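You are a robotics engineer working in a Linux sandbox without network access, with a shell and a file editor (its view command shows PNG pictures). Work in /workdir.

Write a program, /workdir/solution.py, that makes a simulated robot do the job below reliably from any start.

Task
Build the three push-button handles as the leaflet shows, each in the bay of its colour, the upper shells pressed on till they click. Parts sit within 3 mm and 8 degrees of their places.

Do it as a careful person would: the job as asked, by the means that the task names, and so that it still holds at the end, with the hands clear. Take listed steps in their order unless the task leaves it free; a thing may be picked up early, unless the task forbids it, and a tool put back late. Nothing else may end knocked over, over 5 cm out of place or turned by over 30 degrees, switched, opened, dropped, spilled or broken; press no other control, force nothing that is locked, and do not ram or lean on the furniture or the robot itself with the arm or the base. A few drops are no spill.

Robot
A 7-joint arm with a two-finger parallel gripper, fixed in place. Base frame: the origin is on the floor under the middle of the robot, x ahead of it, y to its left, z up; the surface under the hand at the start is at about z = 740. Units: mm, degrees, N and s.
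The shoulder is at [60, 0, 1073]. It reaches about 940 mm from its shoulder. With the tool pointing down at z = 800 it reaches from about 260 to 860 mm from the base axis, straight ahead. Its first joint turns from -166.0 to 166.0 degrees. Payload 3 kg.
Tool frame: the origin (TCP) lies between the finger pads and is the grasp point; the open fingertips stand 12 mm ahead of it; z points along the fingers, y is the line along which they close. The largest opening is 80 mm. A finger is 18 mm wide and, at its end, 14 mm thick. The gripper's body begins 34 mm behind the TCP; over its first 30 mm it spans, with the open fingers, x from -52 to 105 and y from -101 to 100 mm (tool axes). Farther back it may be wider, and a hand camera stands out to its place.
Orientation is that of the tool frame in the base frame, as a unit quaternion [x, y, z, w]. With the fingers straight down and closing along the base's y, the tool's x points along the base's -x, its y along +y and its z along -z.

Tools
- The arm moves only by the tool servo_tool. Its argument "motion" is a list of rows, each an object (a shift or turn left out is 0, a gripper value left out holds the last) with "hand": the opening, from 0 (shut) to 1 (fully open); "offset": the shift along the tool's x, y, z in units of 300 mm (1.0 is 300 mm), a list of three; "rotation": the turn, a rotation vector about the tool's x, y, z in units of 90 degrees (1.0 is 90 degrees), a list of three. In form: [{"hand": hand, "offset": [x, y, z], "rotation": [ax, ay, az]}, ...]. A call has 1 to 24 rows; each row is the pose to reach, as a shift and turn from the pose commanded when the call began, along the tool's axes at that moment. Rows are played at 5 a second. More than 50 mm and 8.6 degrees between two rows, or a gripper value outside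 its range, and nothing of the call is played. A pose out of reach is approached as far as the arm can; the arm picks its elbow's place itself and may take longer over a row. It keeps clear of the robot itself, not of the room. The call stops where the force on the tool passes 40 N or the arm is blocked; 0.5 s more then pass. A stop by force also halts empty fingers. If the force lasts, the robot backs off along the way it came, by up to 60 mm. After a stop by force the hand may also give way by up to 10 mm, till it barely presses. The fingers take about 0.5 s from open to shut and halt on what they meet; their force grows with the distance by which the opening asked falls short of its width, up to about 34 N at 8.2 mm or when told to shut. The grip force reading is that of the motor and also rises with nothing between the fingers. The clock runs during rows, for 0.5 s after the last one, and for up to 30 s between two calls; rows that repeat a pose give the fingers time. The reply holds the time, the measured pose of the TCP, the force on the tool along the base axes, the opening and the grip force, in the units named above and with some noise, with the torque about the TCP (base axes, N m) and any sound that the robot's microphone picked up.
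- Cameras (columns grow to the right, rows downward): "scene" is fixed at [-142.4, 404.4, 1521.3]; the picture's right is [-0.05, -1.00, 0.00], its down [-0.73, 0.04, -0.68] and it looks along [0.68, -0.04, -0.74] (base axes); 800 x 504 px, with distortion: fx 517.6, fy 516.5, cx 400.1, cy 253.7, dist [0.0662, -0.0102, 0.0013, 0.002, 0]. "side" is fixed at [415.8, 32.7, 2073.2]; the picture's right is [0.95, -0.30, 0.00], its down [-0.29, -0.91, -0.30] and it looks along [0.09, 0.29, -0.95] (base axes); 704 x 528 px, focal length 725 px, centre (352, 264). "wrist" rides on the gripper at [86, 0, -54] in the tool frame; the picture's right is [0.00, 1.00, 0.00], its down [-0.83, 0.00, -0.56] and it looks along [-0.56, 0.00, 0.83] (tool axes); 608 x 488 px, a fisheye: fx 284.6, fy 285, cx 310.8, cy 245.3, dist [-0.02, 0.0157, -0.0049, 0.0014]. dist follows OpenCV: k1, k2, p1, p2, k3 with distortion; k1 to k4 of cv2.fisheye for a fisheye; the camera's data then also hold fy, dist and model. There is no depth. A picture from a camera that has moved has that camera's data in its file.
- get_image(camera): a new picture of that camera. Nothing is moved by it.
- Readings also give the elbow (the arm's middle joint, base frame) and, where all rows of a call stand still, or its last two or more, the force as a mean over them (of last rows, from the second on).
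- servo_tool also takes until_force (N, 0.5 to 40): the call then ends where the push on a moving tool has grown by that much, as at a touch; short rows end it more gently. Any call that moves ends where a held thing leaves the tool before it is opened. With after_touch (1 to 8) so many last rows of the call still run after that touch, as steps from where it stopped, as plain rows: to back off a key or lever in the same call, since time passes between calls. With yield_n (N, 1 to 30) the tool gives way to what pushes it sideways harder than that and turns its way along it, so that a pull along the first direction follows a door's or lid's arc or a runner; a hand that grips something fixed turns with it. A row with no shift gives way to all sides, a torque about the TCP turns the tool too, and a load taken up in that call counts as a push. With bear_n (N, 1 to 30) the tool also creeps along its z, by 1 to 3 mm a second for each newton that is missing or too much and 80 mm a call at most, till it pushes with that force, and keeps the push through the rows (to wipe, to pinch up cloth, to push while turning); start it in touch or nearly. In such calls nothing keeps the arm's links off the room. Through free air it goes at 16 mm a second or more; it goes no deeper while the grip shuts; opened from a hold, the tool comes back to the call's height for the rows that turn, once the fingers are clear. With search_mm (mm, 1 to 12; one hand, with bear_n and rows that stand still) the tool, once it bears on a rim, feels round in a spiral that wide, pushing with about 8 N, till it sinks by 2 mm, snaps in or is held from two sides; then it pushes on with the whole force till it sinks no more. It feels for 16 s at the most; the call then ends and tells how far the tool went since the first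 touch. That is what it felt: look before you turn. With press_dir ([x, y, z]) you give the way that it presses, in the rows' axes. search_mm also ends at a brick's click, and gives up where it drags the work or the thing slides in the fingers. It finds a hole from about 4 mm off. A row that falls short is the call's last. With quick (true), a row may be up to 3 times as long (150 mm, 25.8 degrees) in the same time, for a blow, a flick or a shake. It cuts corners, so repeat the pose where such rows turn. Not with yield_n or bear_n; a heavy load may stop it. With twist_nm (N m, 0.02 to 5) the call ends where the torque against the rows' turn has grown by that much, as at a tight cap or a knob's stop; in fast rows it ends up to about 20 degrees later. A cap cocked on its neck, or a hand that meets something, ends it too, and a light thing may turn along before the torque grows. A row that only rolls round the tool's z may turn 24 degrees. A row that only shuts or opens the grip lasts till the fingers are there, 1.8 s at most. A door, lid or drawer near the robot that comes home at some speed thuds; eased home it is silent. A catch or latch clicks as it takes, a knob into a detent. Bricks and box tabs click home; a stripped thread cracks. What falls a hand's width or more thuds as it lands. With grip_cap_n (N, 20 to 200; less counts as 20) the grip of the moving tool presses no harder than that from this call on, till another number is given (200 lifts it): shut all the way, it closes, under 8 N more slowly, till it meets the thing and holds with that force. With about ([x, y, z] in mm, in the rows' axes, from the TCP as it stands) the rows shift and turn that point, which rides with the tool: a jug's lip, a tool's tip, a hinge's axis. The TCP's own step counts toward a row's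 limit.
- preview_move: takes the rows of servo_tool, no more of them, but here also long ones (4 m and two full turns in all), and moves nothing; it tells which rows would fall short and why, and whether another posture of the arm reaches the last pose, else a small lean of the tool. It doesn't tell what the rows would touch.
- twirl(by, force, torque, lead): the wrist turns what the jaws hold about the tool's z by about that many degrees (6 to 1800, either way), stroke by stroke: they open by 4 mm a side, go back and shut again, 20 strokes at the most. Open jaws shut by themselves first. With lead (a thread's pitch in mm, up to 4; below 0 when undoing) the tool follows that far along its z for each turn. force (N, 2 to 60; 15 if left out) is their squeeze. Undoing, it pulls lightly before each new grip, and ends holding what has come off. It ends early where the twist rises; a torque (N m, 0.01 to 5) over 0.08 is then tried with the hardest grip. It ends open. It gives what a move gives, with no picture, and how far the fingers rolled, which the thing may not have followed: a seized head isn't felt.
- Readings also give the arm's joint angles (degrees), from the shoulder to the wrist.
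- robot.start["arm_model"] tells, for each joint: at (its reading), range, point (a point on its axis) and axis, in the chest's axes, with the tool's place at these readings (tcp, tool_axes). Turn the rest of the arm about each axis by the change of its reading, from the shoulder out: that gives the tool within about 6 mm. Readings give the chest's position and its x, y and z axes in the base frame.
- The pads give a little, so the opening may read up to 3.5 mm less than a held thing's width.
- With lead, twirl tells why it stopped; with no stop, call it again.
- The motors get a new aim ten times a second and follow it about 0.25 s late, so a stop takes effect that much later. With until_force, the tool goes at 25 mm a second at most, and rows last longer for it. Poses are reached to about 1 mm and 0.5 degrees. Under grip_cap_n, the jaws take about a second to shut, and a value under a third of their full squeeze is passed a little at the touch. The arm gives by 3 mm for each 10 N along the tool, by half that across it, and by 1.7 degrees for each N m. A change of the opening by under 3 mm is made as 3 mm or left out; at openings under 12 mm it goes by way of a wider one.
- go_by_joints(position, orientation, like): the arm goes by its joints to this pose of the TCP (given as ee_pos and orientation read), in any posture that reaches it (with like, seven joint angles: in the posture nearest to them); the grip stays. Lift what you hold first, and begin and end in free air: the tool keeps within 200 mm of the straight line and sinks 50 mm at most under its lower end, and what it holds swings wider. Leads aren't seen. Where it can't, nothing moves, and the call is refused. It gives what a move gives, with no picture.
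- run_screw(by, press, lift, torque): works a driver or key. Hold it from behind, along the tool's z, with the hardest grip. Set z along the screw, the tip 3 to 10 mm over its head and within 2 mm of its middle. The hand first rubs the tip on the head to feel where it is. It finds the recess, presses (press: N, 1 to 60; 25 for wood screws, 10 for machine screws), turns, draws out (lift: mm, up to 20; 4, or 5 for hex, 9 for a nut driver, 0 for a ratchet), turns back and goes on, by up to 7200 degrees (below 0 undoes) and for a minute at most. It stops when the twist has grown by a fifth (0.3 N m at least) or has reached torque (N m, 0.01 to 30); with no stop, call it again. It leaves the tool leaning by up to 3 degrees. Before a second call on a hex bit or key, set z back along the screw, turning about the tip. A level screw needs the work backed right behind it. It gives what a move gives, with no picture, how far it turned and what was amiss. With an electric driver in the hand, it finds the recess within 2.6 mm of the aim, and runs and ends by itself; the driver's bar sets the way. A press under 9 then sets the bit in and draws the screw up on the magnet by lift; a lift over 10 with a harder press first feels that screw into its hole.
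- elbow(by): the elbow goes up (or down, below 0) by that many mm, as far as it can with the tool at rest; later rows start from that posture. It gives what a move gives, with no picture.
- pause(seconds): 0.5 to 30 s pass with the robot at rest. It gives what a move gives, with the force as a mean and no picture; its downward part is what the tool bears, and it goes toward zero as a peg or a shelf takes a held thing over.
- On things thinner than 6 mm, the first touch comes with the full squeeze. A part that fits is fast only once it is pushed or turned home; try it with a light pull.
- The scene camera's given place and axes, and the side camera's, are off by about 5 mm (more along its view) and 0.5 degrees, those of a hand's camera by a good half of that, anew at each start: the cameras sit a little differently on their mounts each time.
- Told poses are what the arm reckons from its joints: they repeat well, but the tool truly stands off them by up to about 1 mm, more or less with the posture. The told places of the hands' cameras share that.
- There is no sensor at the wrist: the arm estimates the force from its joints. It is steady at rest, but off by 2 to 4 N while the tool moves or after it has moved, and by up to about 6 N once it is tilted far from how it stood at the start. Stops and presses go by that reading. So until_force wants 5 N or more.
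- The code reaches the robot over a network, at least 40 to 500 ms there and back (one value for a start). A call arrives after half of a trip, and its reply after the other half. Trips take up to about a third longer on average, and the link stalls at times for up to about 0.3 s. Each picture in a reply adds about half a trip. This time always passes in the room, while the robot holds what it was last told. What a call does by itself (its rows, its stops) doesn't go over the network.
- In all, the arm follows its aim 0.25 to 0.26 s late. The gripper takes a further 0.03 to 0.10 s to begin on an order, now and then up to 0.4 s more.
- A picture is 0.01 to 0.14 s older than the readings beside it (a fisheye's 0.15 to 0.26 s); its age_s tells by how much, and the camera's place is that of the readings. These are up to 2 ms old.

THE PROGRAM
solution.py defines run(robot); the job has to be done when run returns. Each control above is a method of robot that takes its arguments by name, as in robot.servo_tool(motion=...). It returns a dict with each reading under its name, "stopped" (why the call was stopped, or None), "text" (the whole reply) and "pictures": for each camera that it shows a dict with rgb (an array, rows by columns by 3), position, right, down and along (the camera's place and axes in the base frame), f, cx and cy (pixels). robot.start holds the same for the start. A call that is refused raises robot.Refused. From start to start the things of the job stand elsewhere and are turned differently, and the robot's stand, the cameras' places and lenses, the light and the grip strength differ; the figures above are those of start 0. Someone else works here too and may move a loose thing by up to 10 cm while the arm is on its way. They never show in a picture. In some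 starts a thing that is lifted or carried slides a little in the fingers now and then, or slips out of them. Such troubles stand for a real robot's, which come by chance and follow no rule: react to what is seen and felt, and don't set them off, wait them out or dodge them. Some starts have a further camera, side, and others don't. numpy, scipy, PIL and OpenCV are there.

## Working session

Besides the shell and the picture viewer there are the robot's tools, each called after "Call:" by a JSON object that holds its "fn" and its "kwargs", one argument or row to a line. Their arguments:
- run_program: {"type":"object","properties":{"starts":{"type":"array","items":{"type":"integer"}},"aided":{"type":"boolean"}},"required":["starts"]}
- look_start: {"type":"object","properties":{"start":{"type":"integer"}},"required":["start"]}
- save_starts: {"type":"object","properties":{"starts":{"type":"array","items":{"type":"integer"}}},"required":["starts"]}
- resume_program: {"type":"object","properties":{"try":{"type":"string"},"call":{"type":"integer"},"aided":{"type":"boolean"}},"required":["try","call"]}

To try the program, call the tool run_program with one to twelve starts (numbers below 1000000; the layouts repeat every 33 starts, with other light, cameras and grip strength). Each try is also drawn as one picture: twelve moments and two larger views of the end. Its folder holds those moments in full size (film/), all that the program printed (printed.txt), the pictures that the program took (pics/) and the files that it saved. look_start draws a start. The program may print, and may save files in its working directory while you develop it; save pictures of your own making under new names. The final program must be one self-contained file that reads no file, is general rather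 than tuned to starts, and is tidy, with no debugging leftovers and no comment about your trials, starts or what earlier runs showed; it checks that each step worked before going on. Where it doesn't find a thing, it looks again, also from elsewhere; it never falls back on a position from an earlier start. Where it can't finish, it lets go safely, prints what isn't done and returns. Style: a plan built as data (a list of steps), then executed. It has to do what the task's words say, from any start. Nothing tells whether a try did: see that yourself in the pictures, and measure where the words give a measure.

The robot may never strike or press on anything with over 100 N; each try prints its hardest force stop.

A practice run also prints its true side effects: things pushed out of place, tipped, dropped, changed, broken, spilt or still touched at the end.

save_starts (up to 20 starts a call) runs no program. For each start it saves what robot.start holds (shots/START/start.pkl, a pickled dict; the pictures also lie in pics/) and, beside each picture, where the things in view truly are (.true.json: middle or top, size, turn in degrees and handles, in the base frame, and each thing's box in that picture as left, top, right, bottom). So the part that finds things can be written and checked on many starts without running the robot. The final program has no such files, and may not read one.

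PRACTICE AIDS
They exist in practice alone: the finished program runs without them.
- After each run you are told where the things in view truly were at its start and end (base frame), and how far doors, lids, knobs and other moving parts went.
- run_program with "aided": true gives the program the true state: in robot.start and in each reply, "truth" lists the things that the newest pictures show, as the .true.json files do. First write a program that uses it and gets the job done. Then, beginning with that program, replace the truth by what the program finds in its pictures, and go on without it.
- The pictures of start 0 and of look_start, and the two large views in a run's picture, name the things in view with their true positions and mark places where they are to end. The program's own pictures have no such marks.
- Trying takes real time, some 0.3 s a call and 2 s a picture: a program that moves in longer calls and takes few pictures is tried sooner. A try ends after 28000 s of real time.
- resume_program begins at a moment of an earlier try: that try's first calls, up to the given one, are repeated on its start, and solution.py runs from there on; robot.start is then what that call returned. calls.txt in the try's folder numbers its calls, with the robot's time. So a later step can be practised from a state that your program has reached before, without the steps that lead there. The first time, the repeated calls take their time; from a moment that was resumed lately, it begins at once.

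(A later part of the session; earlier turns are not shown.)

Call:
{"fn": "run_program", "kwargs": {
  "starts": [35,68,52,54],
  "aided": true
}}

```text
start 35: the program ran to its end; ended at 378 s after 246 calls; force stops 0; side effects: none; picture: runs/020_start35/film.png
truly, at the start (base frame, mm): red lower shell middle [551.0, 639.0, 753.0], turned 36.0 degrees; metal shaft socket middle [712.0, 476.0, 748.0], turned 118.0 degrees; white catch middle [503.0, 132.0, 749.0], turned 116.0 degrees; black push button middle [814.0, 192.0, 750.0], turned 45.0 degrees; yellow lower shell middle [297.0, 583.0, 756.0], turned 114.0 degrees; metal shaft socket middle [851.0, 251.0, 748.0], turned -59.0 degrees; white catch middle [679.0, 345.0, 758.0], turned 77.0 degrees; black push button middle [615.0, 353.0, 748.0], turned -141.0 degrees; teal lower shell middle [493.0, 579.0, 756.0], turned 71.0 degrees; metal shaft socket middle [767.0, 137.0, 748.0], turned -148.0 degrees; white catch middle [671.0, 209.0, 758.0], turned 148.0 degrees; black push button middle [824.0, 369.0, 750.0], turned 127.0 degrees; red upper shell middle [496.0, 296.0, 749.0], turned -164.0 degrees; yellow upper shell middle [640.0, 520.0, 749.0], turned -97.0 degrees; teal upper shell middle [262.0, 455.0, 749.0], turned -38.0 degrees; silver top cap middle [226.0, 672.0, 763.0], turned -45.0 degrees
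truly, at the end (base frame, mm): red lower shell middle [499.0, 481.0, 755.0], turned -45.0 degrees; metal shaft socket middle [712.0, 476.0, 748.0], turned 118.0 degrees; white catch middle [503.0, 132.0, 749.0], turned 116.0 degrees; black push button middle [814.0, 192.0, 750.0], turned 45.0 degrees; yellow lower shell middle [543.0, 438.0, 755.0], turned -45.0 degrees; metal shaft socket middle [851.0, 251.0, 748.0], turned -59.0 degrees; white catch middle [679.0, 345.0, 758.0], turned 77.0 degrees; black push button middle [536.0, 198.0, 750.0], turned -132.0 degrees; teal lower shell middle [587.0, 393.0, 755.0], turned -45.0 degrees; metal shaft socket middle [767.0, 137.0, 748.0], turned -148.0 degrees; white catch middle [671.0, 209.0, 758.0], turned 148.0 degrees; black push button middle [824.0, 369.0, 750.0], turned 127.0 degrees; red upper shell middle [496.0, 296.0, 749.0], turned -164.0 degrees; yellow upper shell middle [640.0, 520.0, 749.0], turned -97.0 degrees; teal upper shell middle [262.0, 455.0, 749.0], turned -38.0 degrees; button board middle [708.0, 273.0, 749.0], turned -45.0 degrees
the red handle is NOT done
the yellow handle is NOT done
the teal handle is NOT done

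start 68: the program ran to its end; ended at 510 s after 262 calls; force stops 0; side effects: none; picture: runs/020_start68/film.png
truly, at the start (base frame, mm): red lower shell middle [551.0, 639.0, 753.0], turned 36.0 degrees; metal shaft socket middle [712.0, 476.0, 748.0], turned 118.0 degrees; white catch middle [503.0, 132.0, 749.0], turned 116.0 degrees; black push button middle [814.0, 192.0, 750.0], turned 45.0 degrees; yellow lower shell middle [297.0, 583.0, 756.0], turned 114.0 degrees; metal shaft socket middle [851.0, 251.0, 748.0], turned -59.0 degrees; white catch middle [679.0, 345.0, 758.0], turned 77.0 degrees; black push button middle [615.0, 353.0, 748.0], turned -141.0 degrees; teal lower shell middle [493.0, 579.0, 756.0], turned 71.0 degrees; metal shaft socket middle [767.0, 137.0, 748.0], turned -148.0 degrees; white catch middle [671.0, 209.0, 758.0], turned 148.0 degrees; black push button middle [824.0, 369.0, 750.0], turned 127.0 degrees; red upper shell middle [496.0, 296.0, 749.0], turned -164.0 degrees; yellow upper shell middle [640.0, 520.0, 749.0], turned -97.0 degrees; teal upper shell middle [262.0, 455.0, 749.0], turned -38.0 degrees; silver top cap middle [226.0, 672.0, 763.0], turned -45.0 degrees
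truly, at the end (base frame, mm): red lower shell middle [499.0, 482.0, 755.0], turned -45.0 degrees; metal shaft socket middle [712.0, 476.0, 748.0], turned 118.0 degrees; white catch middle [503.0, 132.0, 749.0], turned 116.0 degrees; black push button middle [814.0, 192.0, 750.0], turned 45.0 degrees; yellow lower shell middle [543.0, 437.0, 755.0], turned -45.0 degrees; metal shaft socket middle [851.0, 251.0, 748.0], turned -59.0 degrees; white catch middle [679.0, 345.0, 758.0], turned 77.0 degrees; black push button middle [536.0, 199.0, 750.0], turned -131.0 degrees; teal lower shell middle [587.0, 394.0, 755.0], turned -45.0 degrees; metal shaft socket middle [767.0, 137.0, 748.0], turned -148.0 degrees; white catch middle [671.0, 209.0, 758.0], turned 148.0 degrees; black push button middle [824.0, 369.0, 750.0], turned 127.0 degrees; red upper shell middle [496.0, 296.0, 749.0], turned -164.0 degrees; yellow upper shell middle [640.0, 520.0, 749.0], turned -97.0 degrees; teal upper shell middle [262.0, 455.0, 749.0], turned -38.0 degrees; button board middle [708.0, 273.0, 749.0], turned -45.0 degrees
the red handle is NOT done
the yellow handle is NOT done
the teal handle is NOT done

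start 52: the program ran to its end; ended at 490 s after 331 calls; force stops 0; side effects: none; picture: runs/020_start52/film.png
truly, at the start (base frame, mm): red lower shell middle [679.0, -15.0, 751.0], turned 90.0 degrees; metal shaft socket middle [630.0, -120.0, 756.0], turned 141.0 degrees; white catch middle [653.0, -191.0, 757.0], turned 152.0 degrees; black push button middle [739.0, -269.0, 759.0], turned 85.0 degrees; yellow lower shell middle [534.0, -196.0, 747.0], turned -59.0 degrees; metal shaft socket middle [559.0, -48.0, 748.0], turned -150.0 degrees; white catch middle [732.0, -172.0, 749.0], turned 105.0 degrees; black push button middle [713.0, -112.0, 750.0], turned 124.0 degrees; teal lower shell middle [625.0, 68.0, 756.0], turned 79.0 degrees; metal shaft socket middle [492.0, -276.0, 748.0], turned 93.0 degrees; white catch middle [669.0, -240.0, 749.0], turned 5.0 degrees; black push button middle [550.0, -473.0, 750.0], turned 89.0 degrees; red upper shell middle [627.0, 173.0, 758.0], turned 33.0 degrees; yellow upper shell middle [725.0, 96.0, 758.0], turned 51.0 degrees; teal upper shell middle [433.0, -33.0, 749.0], turned 43.0 degrees
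truly, at the end (base frame, mm): red lower shell middle [643.0, -63.0, 755.0], turned -90.0 degrees; metal shaft socket middle [514.0, -108.0, 748.0], turned 145.0 degrees; white catch middle [468.0, -363.0, 749.0], turned 152.0 degrees; black push button middle [739.0, -269.0, 759.0], turned 85.0 degrees; yellow lower shell middle [643.0, -125.0, 755.0], turned -90.0 degrees; metal shaft socket middle [559.0, -48.0, 748.0], turned -150.0 degrees; white catch middle [732.0, -172.0, 749.0], turned 105.0 degrees; black push button middle [713.0, -112.0, 750.0], turned 124.0 degrees; teal lower shell middle [643.0, -187.0, 755.0], turned -90.0 degrees; metal shaft socket middle [492.0, -276.0, 748.0], turned 93.0 degrees; white catch middle [393.0, -318.0, 749.0], turned -1.0 degrees; black push button middle [550.0, -473.0, 750.0], turned 89.0 degrees; red upper shell middle [627.0, 173.0, 758.0], turned 33.0 degrees; yellow upper shell middle [725.0, 96.0, 758.0], turned 51.0 degrees; teal upper shell middle [433.0, -33.0, 749.0], turned 43.0 degrees; button board middle [650.0, -340.0, 749.0], turned -90.0 degrees
the red handle is NOT done
the yellow handle is NOT done
the teal handle is NOT done

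start 54: the program ran to its end; ended at 709 s after 401 calls; force stops 0; side effects: none; picture: runs/020_start54/film.png
truly, at the start (base frame, mm): red lower shell middle [514.0, 63.0, 752.0], turned 129.0 degrees; metal shaft socket middle [654.0, -74.0, 756.0], turned -170.0 degrees; white catch middle [427.0, -240.0, 749.0], turned 136.0 degrees; black push button middle [745.0, -96.0, 750.0], turned 171.0 degrees; yellow lower shell middle [596.0, 195.0, 756.0], turned -90.0 degrees; metal shaft socket middle [544.0, -421.0, 748.0], turned -49.0 degrees; white catch middle [569.0, -369.0, 758.0], turned 51.0 degrees; black push button middle [610.0, -182.0, 750.0], turned -32.0 degrees; teal lower shell middle [698.0, 238.0, 752.0], turned -97.0 degrees; metal shaft socket middle [525.0, -75.0, 748.0], turned 111.0 degrees; white catch middle [768.0, -41.0, 749.0], turned -40.0 degrees; black push button middle [797.0, -171.0, 750.0], turned -101.0 degrees; red upper shell middle [777.0, 19.0, 749.0], turned 111.0 degrees; yellow upper shell middle [593.0, 29.0, 757.0], turned 31.0 degrees; teal upper shell middle [712.0, 104.0, 758.0], turned -65.0 degrees; button board middle [652.0, -307.0, 749.0], turned -91.0 degrees
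truly, at the end (base frame, mm): red lower shell middle [644.0, -13.0, 755.0], turned -90.0 degrees; metal shaft socket middle [500.0, -165.0, 748.0], turned 180.0 degrees; white catch middle [427.0, -240.0, 749.0], turned 136.0 degrees; black push button middle [796.0, -84.0, 749.0], turned 66.0 degrees; yellow lower shell middle [644.0, -75.0, 755.0], turned -90.0 degrees; metal shaft socket middle [544.0, -421.0, 748.0], turned -49.0 degrees; white catch middle [569.0, -369.0, 758.0], turned 51.0 degrees; black push button middle [484.0, -284.0, 750.0], turned -31.0 degrees; teal lower shell middle [644.0, -137.0, 755.0], turned -90.0 degrees; metal shaft socket middle [525.0, -75.0, 748.0], turned 111.0 degrees; white catch middle [768.0, -41.0, 749.0], turned -40.0 degrees; black push button middle [797.0, -171.0, 750.0], turned -101.0 degrees; red upper shell middle [777.0, 19.0, 749.0], turned 111.0 degrees; yellow upper shell middle [439.0, -359.0, 749.0], turned 89.0 degrees; teal upper shell middle [712.0, 102.0, 758.0], turned -65.0 degrees; button board middle [652.0, -307.0, 749.0], turned -91.0 degrees
clear the jig: the part slipped out of the fingers
clear the jig: the part slipped out of the fingers
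clear the jig: the part slipped out of the fingers
the red handle is NOT done
the yellow handle is NOT done
the teal handle is NOT done
```

```bash
cd /workdir; ls; ls runs | tail -30; cat dev/build.sh; wc -l src/*; grep -h slide runs/020_*/trace.txt | head -40
```

```text
dev
pics
runs
shots
solution.py
src
src_013
src_016
src_017b
start0
v
017_start2
017_start26
017_start3
017_start4
017_start6
017_start8
018_start15
018_start17
018_start18
018_start19
018_start20
018_start21
018_start23
018_start24
018_start27
018_start28
019_start19
019_start29
019_start30
019_start31
019_start32
019_start35
019_start37
019_start39
019_start44
019_start59
020_start35
020_start52
020_start54
020_start68
#!/bin/bash
# usage: build.sh [extra files appended]
cd /workdir; cat src/*.py "$@" > solution.py; python3 -c "import ast;ast.parse(open('solution.py').read())" && wc -l solution.py
   104 src/a_base.py
   109 src/b_view.py
   122 src/c_shape.py
   106 src/d_models.py
    60 src/d_parts.py
    97 src/e_fit.py
    49 src/f_colour.py
    63 src/g_kin.py
    80 src/h_bench.py
   145 src/i_arm.py
   427 src/j_find.py
   276 src/k_grip.py
   314 src/l_scout.py
   386 src/m_job.py
  2338 total
[140] slide lower behind True lean 15 by [ 15.   -25.98   0.  ] went [ 21.73 -15.93  -5.61] (1.8s)
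[191] slide lower behind True lean 0 by [50.  0.  0.] went [49.77  1.77 -0.55] (3.7s)
[229] slide lower behind True lean 15 by [ 15.   -25.98   0.  ] went [ 1.83 -1.22  0.53] (4.0s)
[250] slide lower behind True lean 0 by [ 15.   -25.98   0.  ] went [ 14.78 -31.7   -4.58] (2.3s)
[369] slide lower behind True lean 0 by [75.  0.  0.] went [69.95  1.87 -4.57] (2.9s)
[133] slide lower behind True lean 15 by [ 37.5  -64.95   0.  ] went [ 49.13 -33.76  -5.37] (4.3s)
```

```bash
cd /workdir; dev/build.sh; cat src/a_base.py src/b_view.py src/c_shape.py src/d_models.py src/d_parts.py
```

```text
2338 solution.py
import copy
import itertools
import math

import cv2
import numpy as np
from scipy import ndimage
from scipy.spatial import ConvexHull
from scipy.spatial.transform import Rotation

# ---------------------------------------------------------------- poses (4 x 4, mm)

X, Y, Z = np.eye(3)


def pose(place=(0, 0, 0), axes=None):
    T = np.eye(4)
    T[:3, 3] = place
    if axes is not None:
        T[:3, :3] = axes
    return T


def shift(x, y, z):
    return pose((x, y, z))


def turn(axis, degrees):
    return pose(axes=cv2.Rodrigues(np.asarray(axis, float) * math.radians(degrees))[0])


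def twist(v):
    """The pose for a shift v[:3] and a rotation vector v[3:] in radians."""
    return pose(v[:3], cv2.Rodrigues(np.array(v[3:6], float))[0])


def inv(T):
    return pose(-T[:3, :3].T @ T[:3, 3], T[:3, :3].T)


def apply(T, points):
    return np.asarray(points, float) @ T[:3, :3].T + T[:3, 3]


def spread(poses, points):
    """The points as each of many poses carries them."""
    return points @ poses[:, :3, :3].transpose(0, 2, 1) + poses[:, None, :3, 3]


def grid(xs, ys, z=0.0):
    x, y = np.meshgrid(xs, ys, indexing="ij")
    return np.stack([x, y, np.full(x.shape, float(z))], -1)


def ramp(x, zero, one):
    return np.clip((x - zero) / (one - zero), 0, 1)


def rotvec(T):
    return Rotation.from_matrix(T[:3, :3]).as_rotvec()


def apart(A, B):
    """Distance (mm) and angle (degrees) between two poses."""
    cos = (np.sum(A[:3, :3] * B[:3, :3]) - 1) / 2
    return np.linalg.norm(A[:3, 3] - B[:3, 3]), math.degrees(math.acos(min(1.0, max(-1.0, cos))))


def likeness(poses, T):
    """From -1 to 3, how nearly each of many poses is turned as T is."""
    return np.einsum("nij,ij->n", poses[:, :3, :3], T[:3, :3])


def unit(v):
    v = np.asarray(v, float)
    return v / (np.linalg.norm(v, axis=-1, keepdims=True) + 1e-12)


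def heading(v):
    return math.degrees(math.atan2(v[1], v[0]))


def align(a, b):
    """The smallest turn that takes direction a to direction b."""
    axis = np.cross(a, b)
    return turn(unit(axis), math.degrees(math.atan2(np.linalg.norm(axis), np.dot(a, b))))


def about(point, T):
    """T carried out about a point instead of the origin."""
    return pose(point) @ T @ pose(-np.asarray(point, float))


def tool_pose(reading):
    return pose(reading["ee_pos"], Rotation.from_quat(reading["orientation"]).as_matrix())


def lean(tool):
    """How far the fingers point away from straight down, in degrees."""
    return np.degrees(np.arccos(np.clip(-tool[..., 2, 2], -1, 1)))


DOWN = pose(axes=np.diag([-1.0, 1.0, -1.0]))

# ---------------------------------------------------------------- pictures


class View:
    """One picture with its camera: projection, rays and sampling; arm: given if the camera is the hand's."""

    def __init__(self, picture, arm=None):
        u, _, vt = np.linalg.svd(np.array([picture[k] for k in ("right", "down", "along")], float).T)
        self.told = pose(picture["position"], u @ vt)
        self.pose = self.told @ arm.mount if arm and arm.mount is not None else self.told
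        self.focal = np.array([picture["f"], picture.get("fy", picture["f"])], float)
        self.centre = np.array([picture["cx"], picture["cy"]], float)
        self.fisheye = picture.get("model") == "fisheye"
        self.dist = np.array(picture.get("dist", np.zeros(5)), float)
        image = cv2.GaussianBlur(np.asarray(picture["rgb"], np.float32), (0, 0), 0.6)
        self.image, self.usable = np.round(image).astype(np.uint8), np.ones(image.shape[:2], np.uint8)
        if arm:
            self.tool = self.told @ arm.tool_from_camera
            self.mask_hand(arm.gap, 2.5 if arm.mount is None else 0.7)
        self.cast = np.array(arm.cast if arm else (0, 0), np.float32)
        level = cv2.GaussianBlur(image.mean(2), (0, 0), 1.5)[..., None] + 30
        gx, gy = (cv2.Scharr(image, cv2.CV_32F, *d) / (32 * level) for d in ((1, 0), (0, 1)))
        self.tensor = np.stack([(a * b).mean(2).astype(np.float16) for a, b in ((gx, gx), (gx, gy), (gy, gy))], -1)

    def tint(self, pixels=None):
        """log(red / green) and log(blue / green), free of the camera's colour cast, at some pixels or at all."""
        logs = np.log((self.image if pixels is None else self.sample(pixels)) + np.float32(6))
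        return logs[..., [0, 2]] - logs[..., 1:2] - self.cast

    @property
    def eye(self):
        return self.pose[:3, 3]

    def within(self, frame):
        """The same picture with its camera given in another frame."""
        view = copy.copy(self)
        view.pose = inv(frame) @ self.pose
        return view

    def mask_hand(self, gap, margin):
        """Mark the fingers, the gripper's body and the lens's dark rim as of no use."""
        rows, columns = np.indices(self.usable.shape)
        self.usable[np.hypot(columns - self.centre[0], rows - self.centre[1]) > 1.04 * self.focal[0]] = 0
        for piece in fingers(gap, tip=9.5):
            outline = cv2.convexHull(np.round(self.project(apply(self.tool, piece))).astype(np.int32))
            cv2.fillConvexPoly(self.usable, outline, 0)
        rim = self.project(apply(self.tool, [(9, y, -32.5) for y in np.linspace(-150, 150, 31)]))
        self.usable[rows > np.interp(columns[0], rim[:, 0], rim[:, 1])] = 0
        size = 2 * round(3 * margin) + 1
        self.usable = cv2.erode(self.usable, np.ones((size, size), np.uint8), borderValue=0)

    def lens(self, q):
        """Pixels of points given in the camera's own frame."""
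        k = self.dist
        if self.fisheye:
            r = np.hypot(q[..., 0], q[..., 1]) + 1e-9
            t = np.arctan2(r, q[..., 2])
            s = t * t
            flat = q[..., :2] * (t * (1 + s * (k[0] + s * (k[1] + s * (k[2] + s * k[3])))) / r)[..., None]
        else:
            flat = np.clip(q[..., :2] / np.maximum(q[..., 2:], 1e-3), -1.5, 1.5)
            x, y = flat[..., 0], flat[..., 1]
            s = x * x + y * y
            g = 1 + s * (k[0] + s * (k[1] + s * k[4]))
            flat = np.stack([x * g + 2 * k[2] * x * y + k[3] * (s + 2 * x * x),
                             y * g + k[2] * (s + 2 * y * y) + 2 * k[3] * x * y], -1)
        return flat * self.focal + self.centre

    def project(self, points):
        return self.lens((np.asarray(points, float) - self.eye) @ self.pose[:3, :3])

    def rays(self, pixels):
        pixels = np.asarray(pixels, float)
        flat = (pixels - self.centre) / self.focal
        for _ in range(6):
            if self.fisheye:
                t = np.linalg.norm(flat, axis=-1, keepdims=True) + 1e-9
                q = np.concatenate([flat * np.sin(t) / t, np.cos(t)], -1)
            else:
                q = np.concatenate([flat, np.ones_like(flat[..., :1])], -1)
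            flat = flat + (pixels - self.lens(q)) / self.focal
        return unit(q) @ self.pose[:3, :3].T

    def on_level(self, pixels, z):
        d = self.rays(pixels)
        return self.eye + d * ((z - self.eye[2]) / d[..., 2])[..., None]

    def window(self, pixels, margin):
        """The corner and the slices of the part of the picture round some pixels."""
        size, pixels = np.array(self.usable.shape[::-1]), pixels.reshape(-1, 2)
        low = np.clip(pixels.min(0, initial=1e6) - margin, 0, size - 2).astype(int)
        high = np.clip(pixels.max(0, initial=0) + margin, low + 2, size).astype(int)
        return low, np.s_[low[1]:high[1], low[0]:high[0]]

    def sample(self, pixels, layer=None, smooth=True):
        """Values of the picture (or of a layer of its size) at any array of pixels."""
        layer = self.image if layer is None else layer
        flat = np.asarray(pixels, np.float32).reshape(-1, 2)
        if smooth:
            corner, window = self.window(flat, 2)
            flat, layer = flat - corner, layer[window].astype(np.float32)
        rows = np.zeros((len(flat) // 512 + 1, 512, 2), np.float32)
        rows.reshape(-1, 2)[:len(flat)] = flat
        values = cv2.remap(layer, rows, None, cv2.INTER_LINEAR if smooth else cv2.INTER_NEAREST)
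        return values.reshape((-1,) + layer.shape[2:])[:len(flat)].reshape(np.shape(pixels)[:-1] + layer.shape[2:])

    def shows(self, pixels):
        return self.sample(pixels, self.usable, False) > 0

# ---------------------------------------------------------------- shapes made of convex pieces


def box(xs, ys, zs):
    return np.array(list(itertools.product(xs, ys, zs)), float)


def ring(radius, z, x=0.0, n=24):
    a = np.arange(n) * 2 * np.pi / n
    return np.c_[x + radius * np.cos(a), radius * np.sin(a), np.full(n, float(z))]


def rounded(half_x, half_y, radius, z, n=6):
    """The outline of a rectangle with round corners."""
    out = []
    for k, (sx, sy) in enumerate(((1, 1), (-1, 1), (-1, -1), (1, -1))):
        a = (k + np.linspace(0, 1, n)) * np.pi / 2
        out.append(np.c_[sx * (half_x - radius) + radius * np.cos(a),
                         sy * (half_y - radius) + radius * np.sin(a), np.full(n, float(z))])
    return np.vstack(out)


def loop(points):
    return list(zip(points, np.roll(points, -1, 0)))


def skin(pieces, step):
    """Points about a step apart on the faces of convex pieces, corners included, and their normals."""
    rows = []
    for hull in map(ConvexHull, pieces):
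        found = []
        for corners, plane in zip(hull.points[hull.simplices], hull.equations):
            n = math.ceil(2 * np.linalg.norm(corners - np.roll(corners, 1, 0), axis=1).max() / step)
            mix = np.array([(i, j, n - i - j) for i in range(n + 1) for j in range(n + 1 - i)]) / n
            found.append(np.c_[mix @ corners, np.tile(plane[:3], (len(mix), 1))])
        found = np.vstack(found)
        off_middle = np.linalg.norm(found[:, :3] - hull.points.mean(0), axis=1)
        found = found[np.argsort(-off_middle, kind="stable")]
        cells = np.round((found[:, :3] - hull.points.mean(0)) / step)
        rows.append(found[np.unique(cells, axis=0, return_index=True)[1]])
    return np.hsplit(np.vstack(rows), 2)


class Solid:
    """A union of convex pieces, each given by its corner points."""

    def __init__(self, pieces):
        self.hulls = [ConvexHull(p) for p in pieces]
        self.pieces = [h.points[h.vertices] for h in self.hulls]
        self.corners = np.vstack(self.pieces)
        planes = [h.equations[np.unique(h.equations.round(4), axis=0, return_index=True)[1]] for h in self.hulls]
        self.planes = np.vstack(planes)
        self.first = np.cumsum([0] + [len(p) for p in planes[:-1]])
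        self.low, self.high = self.corners.min(0), self.corners.max(0)
        self.middle = (self.low + self.high) / 2
        self.radius = np.linalg.norm(self.corners - self.middle, axis=1).max()

    def placed(self, T):
        return [apply(T, piece) for piece in self.pieces]

    def depths(self, points):
        """For each point and piece, about how far outside the piece it lies."""
        return np.maximum.reduceat(points @ self.planes[:, :3].T + self.planes[:, 3], self.first, axis=1)

    def distance(self, points):
        return self.depths(points).min(1)

    def hides(self, points, eye, grow=-0.08):
        """Whether the solid lies between each point and the eye."""
        start = points @ self.planes[:, :3].T + self.planes[:, 3] - grow
        slope = (eye - points) @ self.planes[:, :3].T
        slope[np.abs(slope) < 1e-9] = 1e-9
        t = -start / slope
        enter = np.maximum.reduceat(np.where(slope < 0, t, 0), self.first, axis=1)
        leave = np.minimum.reduceat(np.where(slope > 0, t, 1), self.first, axis=1)
        return (np.maximum(enter, 0) < np.minimum(leave, 1)).any(1)


class Shape(Solid):
    """A solid with points along its edges and along lines drawn on it.

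    lines: (segments, the direction they show from); brinks: (from, to, normal, normal) of edges that show
    only against what lies behind them; skip: tells which edge points to leave out;
    screens: simpler pieces that stand for the solid in hiding things.
    """

    def __init__(self, pieces, lines=(), brinks=(), step=1.5, skip=None, screens=None):
        super().__init__(pieces)
        self.screen = Solid(screens) if screens else self
        edges = [(a, b, n, n, -1) for segments, n in lines for a, b in segments] + [(*edge, -2) for edge in brinks]
        for owner, h in enumerate(self.hulls):
            for i, corner in itertools.product(range(len(h.simplices)), range(3)):
                j = h.neighbors[i, corner]
                if j > i and h.equations[i, :3] @ h.equations[j, :3] < 0.9999:
                    a, b = h.points[np.delete(h.simplices[i], corner)]
                    edges.append((a, b, h.equations[i, :3], h.equations[j, :3], owner))
        rows = []
        for number, (a, b, n1, n2, owner) in enumerate(edges):
            a, b = np.asarray(a, float), np.asarray(b, float)
            length = np.linalg.norm(b - a)
            n = max(1, round(length / step))
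            rows += [np.r_[a + (b - a) * (k + 0.5) / n, (b - a) / length, n1, n2, length / n, owner, number]
                     for k in range(n)]
        rows = np.array(rows)
        buried = self.depths(rows[:, :3]) < 0.02
        buried[np.arange(len(rows)), np.maximum(rows[:, 13], 0).astype(int)] = False
        drop = buried.any(1) | (skip(rows[:, :3]) if skip else False)
        rows = rows[(rows[:, 13] < 0) | ~drop]
        self.points, self.along, self.left, self.right = (rows[:, i:i + 3] for i in (0, 3, 6, 9))
        self.length, self.edge = rows[:, 12], rows[:, 14].astype(int)
        self.sharp = np.sum(self.left * self.right, 1) < 0.6
        self.sharp[rows[:, 13] < 0] = rows[rows[:, 13] < 0, 13] == -1

    def seen(self, eye):
        """The edge points that show from there, and which of them lie on the outline."""
        sight = unit(eye - self.points)
        a, b = np.einsum("ij,ij->i", sight, self.left), np.einsum("ij,ij->i", sight, self.right)
        outline = a * b < 0
        index = np.flatnonzero(outline | (self.sharp & (np.minimum(a, b) > 0.15)))
        index = index[~self.screen.hides(self.points[index], eye)]
        return index, outline[index]

# ---------------------------------------------------------------- the kit
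# Each part's frame is that of the finished handle: x away from the colour label, z up.

COLOURS = ("red", "yellow", "teal")
BAY_Y = {"red": 62.0, "yellow": 0.0, "teal": -62.0}
TABLE_LEVEL, PLATE = 740.0, 8.0


def rectangle(xs, ys, z):
    return loop(np.array([(xs[0], ys[0], z), (xs[1], ys[0], z), (xs[1], ys[1], z), (xs[0], ys[1], z)], float))


def shell_body(height):
    """A shell's outside with its round back at z = 0."""
    insets = [(7.7 - 7.7 * math.sin(a), 9 - 9 * math.cos(a)) for a in np.radians((0, 25, 47, 68, 90))]
    return np.vstack([rounded(39 - d, 17 - d, 11 - d, z) for d, z in insets + [(0, height)]])


def shell_walls(z0, z1):
    return ([box((-32, 32), (14.2 * s, 16.8 * s), (z0, z1)) for s in (1, -1)]
            + [box((36.2, 38.8), (-11, 11), (z0, z1))]
            + [box((-38.8, -36.2), (6.5 * s, 11 * s), (z0, z1)) for s in (1, -1)])


def inner_rim(z):
    return [(a, b) for a, b in loop(rounded(36, 14, 8, z)) if a[0] + b[0] > -71.9]


def in_notch(points):
    return (points[:, 0] < -38) & (np.abs(points[:, 1]) < 6.3)


def lower_shell():
    ribs = [((x + d, 7.2 * s, 12), (x + d, 13.5 * s, 12)) for x in (-28.5, -8.5) for d in (-1.1, 1.1) for s in (1, -1)]
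    ribs += [((x + d, -6, 9.2), (x + d, 6, 9.2)) for x in (-29, -9, -37.5) for d in (-1.5, 1.5)]
    ribs += [((-38.9, 6.3 * s, 15), (-36, 6.3 * s, 15)) for s in (1, -1)]
    pocket = [((23.5, -11, 11.6), (23.5, 11, 11.6)), ((21.4, -8, 12.4), (21.4, 8, 12.4))]
    for s in (1, -1):
        pocket += [((4, y * s, z), (20, y * s, z)) for y, z in ((9.4, 12.4), (11.5, 11.5))]
        pocket += [((x, 4.5 * s, z), (x, 11 * s, z)) for x, z in ((0.5, 11.5), (2.6, 12.2))]
    eye = np.vstack([ring(4.5, z, 41.5, 12) for z in (6, 10)])
    return Shape([shell_body(15), eye], [(inner_rim(15) + ribs + pocket, Z)], step=2,
                 skip=lambda p: in_notch(p) & (p[:, 2] > 9),
                 screens=shell_walls(8, 14.9) + [shell_body(9) * (0.99, 0.98, 0.97) + (0, 0, 0.1)])


def upper_shell():
    body = shell_body(15) * (1, 1, -1) + (0, 0, 15)
    lip = np.vstack([rounded(35, 13.5, 8, z, 3) for z in (-3, 1)])
    notch = [((-39, -6.3, 6.3), (-39, 6.3, 6.3))] + [((-39, 6.3 * s, 0), (-39, 6.3 * s, 6.3)) for s in (1, -1)]
    hole = [(a, b, n, unit(((12, 0, 0) - (a + b) / 2) * (1, 1, 0)))
            for z, n in ((15.1, Z), (12.2, -Z)) for a, b in loop(ring(7.25, z, 12))]
    return Shape([body, lip], [(notch, -X), (inner_rim(0), -Z)], hole, step=2, screens=[box((-34, 34), (-13, 13), (1, 8))],
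                 skip=lambda p: (in_notch(p) & (p[:, 2] < 6)) | (p[:, 2] < -0.1))


def socket():
    return Shape([box((-18, 18), (-6, 6), (-6, 6)), box((-14, -11), (-9, 9), (-9, 9))])


def catch():
    mouth = rectangle((-4.2, 4.2), (-4.2, 4.2), 19)
    foot = rectangle((-3.2, 3.2), (-3.2, 3.2), 0)
    return Shape([box((-8, 8), (-8, 8), (0, 19)), box((-13.4, -7), (-2.8, 2.8), (0, 11.7))], [(mouth, Z), (foot, -Z)])


def button():
    return Shape([np.vstack([ring(r, z) for r, z in rings]) for rings in (
        ((2, 0), (2.8, 1), (2.8, 9)), ((9.5, 8), (9.5, 10.5)), ((7, 9), (7, 18.5), (5.5, 20)))])


def jig(walls=True):
    pieces, labels = [box((-62, 62), (-100, 100), (-PLATE, 0))], []
    wall = ((0, 0), (0, 8), (1.2, 10.2), (4, 10.2), (4, 0))
    for y in BAY_Y.values():
        labels += rectangle((-58.5, -46.5), (y - 16, y + 16), 0.3)
        pieces.append([(-39.5 - d, y + w, z) for d, z in wall for w in (-18, 18)])
        for s in (1, -1):
            pieces += [[(e * x, y + s * (17.5 + d), z) for d, z in wall for x in (17.7, 42.5)] for e in (1, -1)]
            pieces.append([(39.5 + d, y + s * w, z) for d, z in wall for w in (6, 18)])
    return Shape(pieces if walls else pieces[:1], [(labels, Z)], step=2.5, skip=lambda p: p[:, 2] < -1)


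def board(half_width, fittings=()):
    return Shape([box((-110, 110), (-half_width, half_width), (0, 9))] + list(fittings), step=4, skip=lambda p: p[:, 2] < 1)


CUPS = [np.vstack([ring(7, z, -70, 12) for z in (8, 19)]) + (0, y, 0) for y in (-52, 0, 52)]
BOARDS = (board(85), board(80, CUPS + [box((56, 79), (-70, 70), (8, 19))]))
JIG, BARE_JIG = jig(), jig(walls=False)
LEAFLET = Shape([apply(shift(0, 0, 5) @ turn(Y, 30), box((0, 1), (-210, 210), (0, 297)))], step=6)
TIP = 12.3  # how far the finger tips stand ahead of the TCP


def tent(half_width):
    """The room that a leaflet takes with its stand: the corners of its two ends, seen from the middle of its foot."""
    return np.array([[(-5, y, 0), (152, y, 272), (215, y, 0)] for y in (-half_width, half_width)], float)


def fingers(gap, tip=TIP):
    """The convex pieces of both fingers in the tool frame."""
    h = gap / 2
    pieces = [box((-9, 9), (h, h + 14), (-6.5, tip)),
              np.vstack([box((-9, 9), (h + 7, h + 14), (-6.5,)), box((-10, 10), (h + 12, h + 26), (-23,))]),
              box((-10, 10), (h + 12, h + 26), (-34, -23))]
    return pieces + [p * (1, -1, 1) for p in pieces]

# ---------------------------------------------------------------- what is known of each kind of part


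class Kind:
    """A kind of part.

    seat: its place in the bay; rests: the ways it can lie, upright first;
    coats: its colours in the order of painting, as (name, convex patch, the direction it shows from or None);
    seems: how much higher than it is its bevels and its shadow make it look on a top.
    """

    def __init__(self, name, shape, seat, rests, coats, seems=0.0):
        self.name, self.shape, self.seat, self.coats, self.seems = name, shape, shift(*seat), coats, seems
        self.is_shell, self.is_round = name in ("lower", "upper"), name == "button"
        self.rests = [shift(0, 0, -apply(R, shape.corners)[:, 2].min()) @ R for R in rests]
        step = 3.5 if self.is_shell else 2.0
        points, normals = skin(shape.pieces, step)
        outside = shape.distance(points + 0.3 * normals) > 0
        self.skin, self.normals, self.patch = points[outside], normals[outside], step ** 2
        self.paint = np.full(len(self.skin), coats[0][0], object)
        for paint, patch, _ in coats:
            self.paint[((self.skin > patch.min(0) - 0.1) & (self.skin < patch.max(0) + 0.1)).all(1)] = paint


def kinds():
    flat = np.eye(4)
    shell_rests = [flat, turn(X, 180), turn(X, 90), turn(X, -90)]
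    lower, metal, white, black, upper = lower_shell(), socket(), catch(), button(), upper_shell()
    body, nose = white.pieces
    return [
        Kind("lower", lower, (0, 0, 0), shell_rests, [("own", p, None) for p in lower.pieces]),
        Kind("socket", metal, (-21, 0, 15), [turn(Y, 5.9), turn(Y, 90), turn(Y, -90)],
             [("metal", p, None) for p in metal.pieces], -1.4),
        Kind("catch", white, (12, 0, 3), [flat, turn(X, 90), turn(X, -90), turn(Y, 90), turn(X, 180)],
             [("brass", nose, None), ("white", body, None), ("brass", np.minimum(nose, (-8.3, 9, 19)), -X)], 0.8),
        Kind("button", black, (12, 0, 14), [flat, turn(Y, 47), turn(Y, 107), turn(Y, 180)],
             [("dark", p, None) for p in black.pieces]),
        Kind("upper", upper, (0, 0, 15), shell_rests,
             [("own", p, None) for p in upper.pieces] + [("hole", ring(7, 15, 12), Z)])]


KINDS = {kind.name: kind for kind in kinds()}
SHELLS = [KINDS["lower"], KINDS["upper"]]
INNARDS = [KINDS["socket"], KINDS["catch"], KINDS["button"]]


class Part:
    """One part on the bench; bay is set once it has been put in; tried: the tool poses at which it has been gripped."""

    def __init__(self, kind, colour, T):
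        self.kind, self.colour, self.pose, self.bay, self.tried = kind, colour, T, None, []

    @property
    def middle(self):
        return apply(self.pose, self.kind.shape.middle)

    @property
    def pieces(self):
        return self.kind.shape.placed(self.pose)
```

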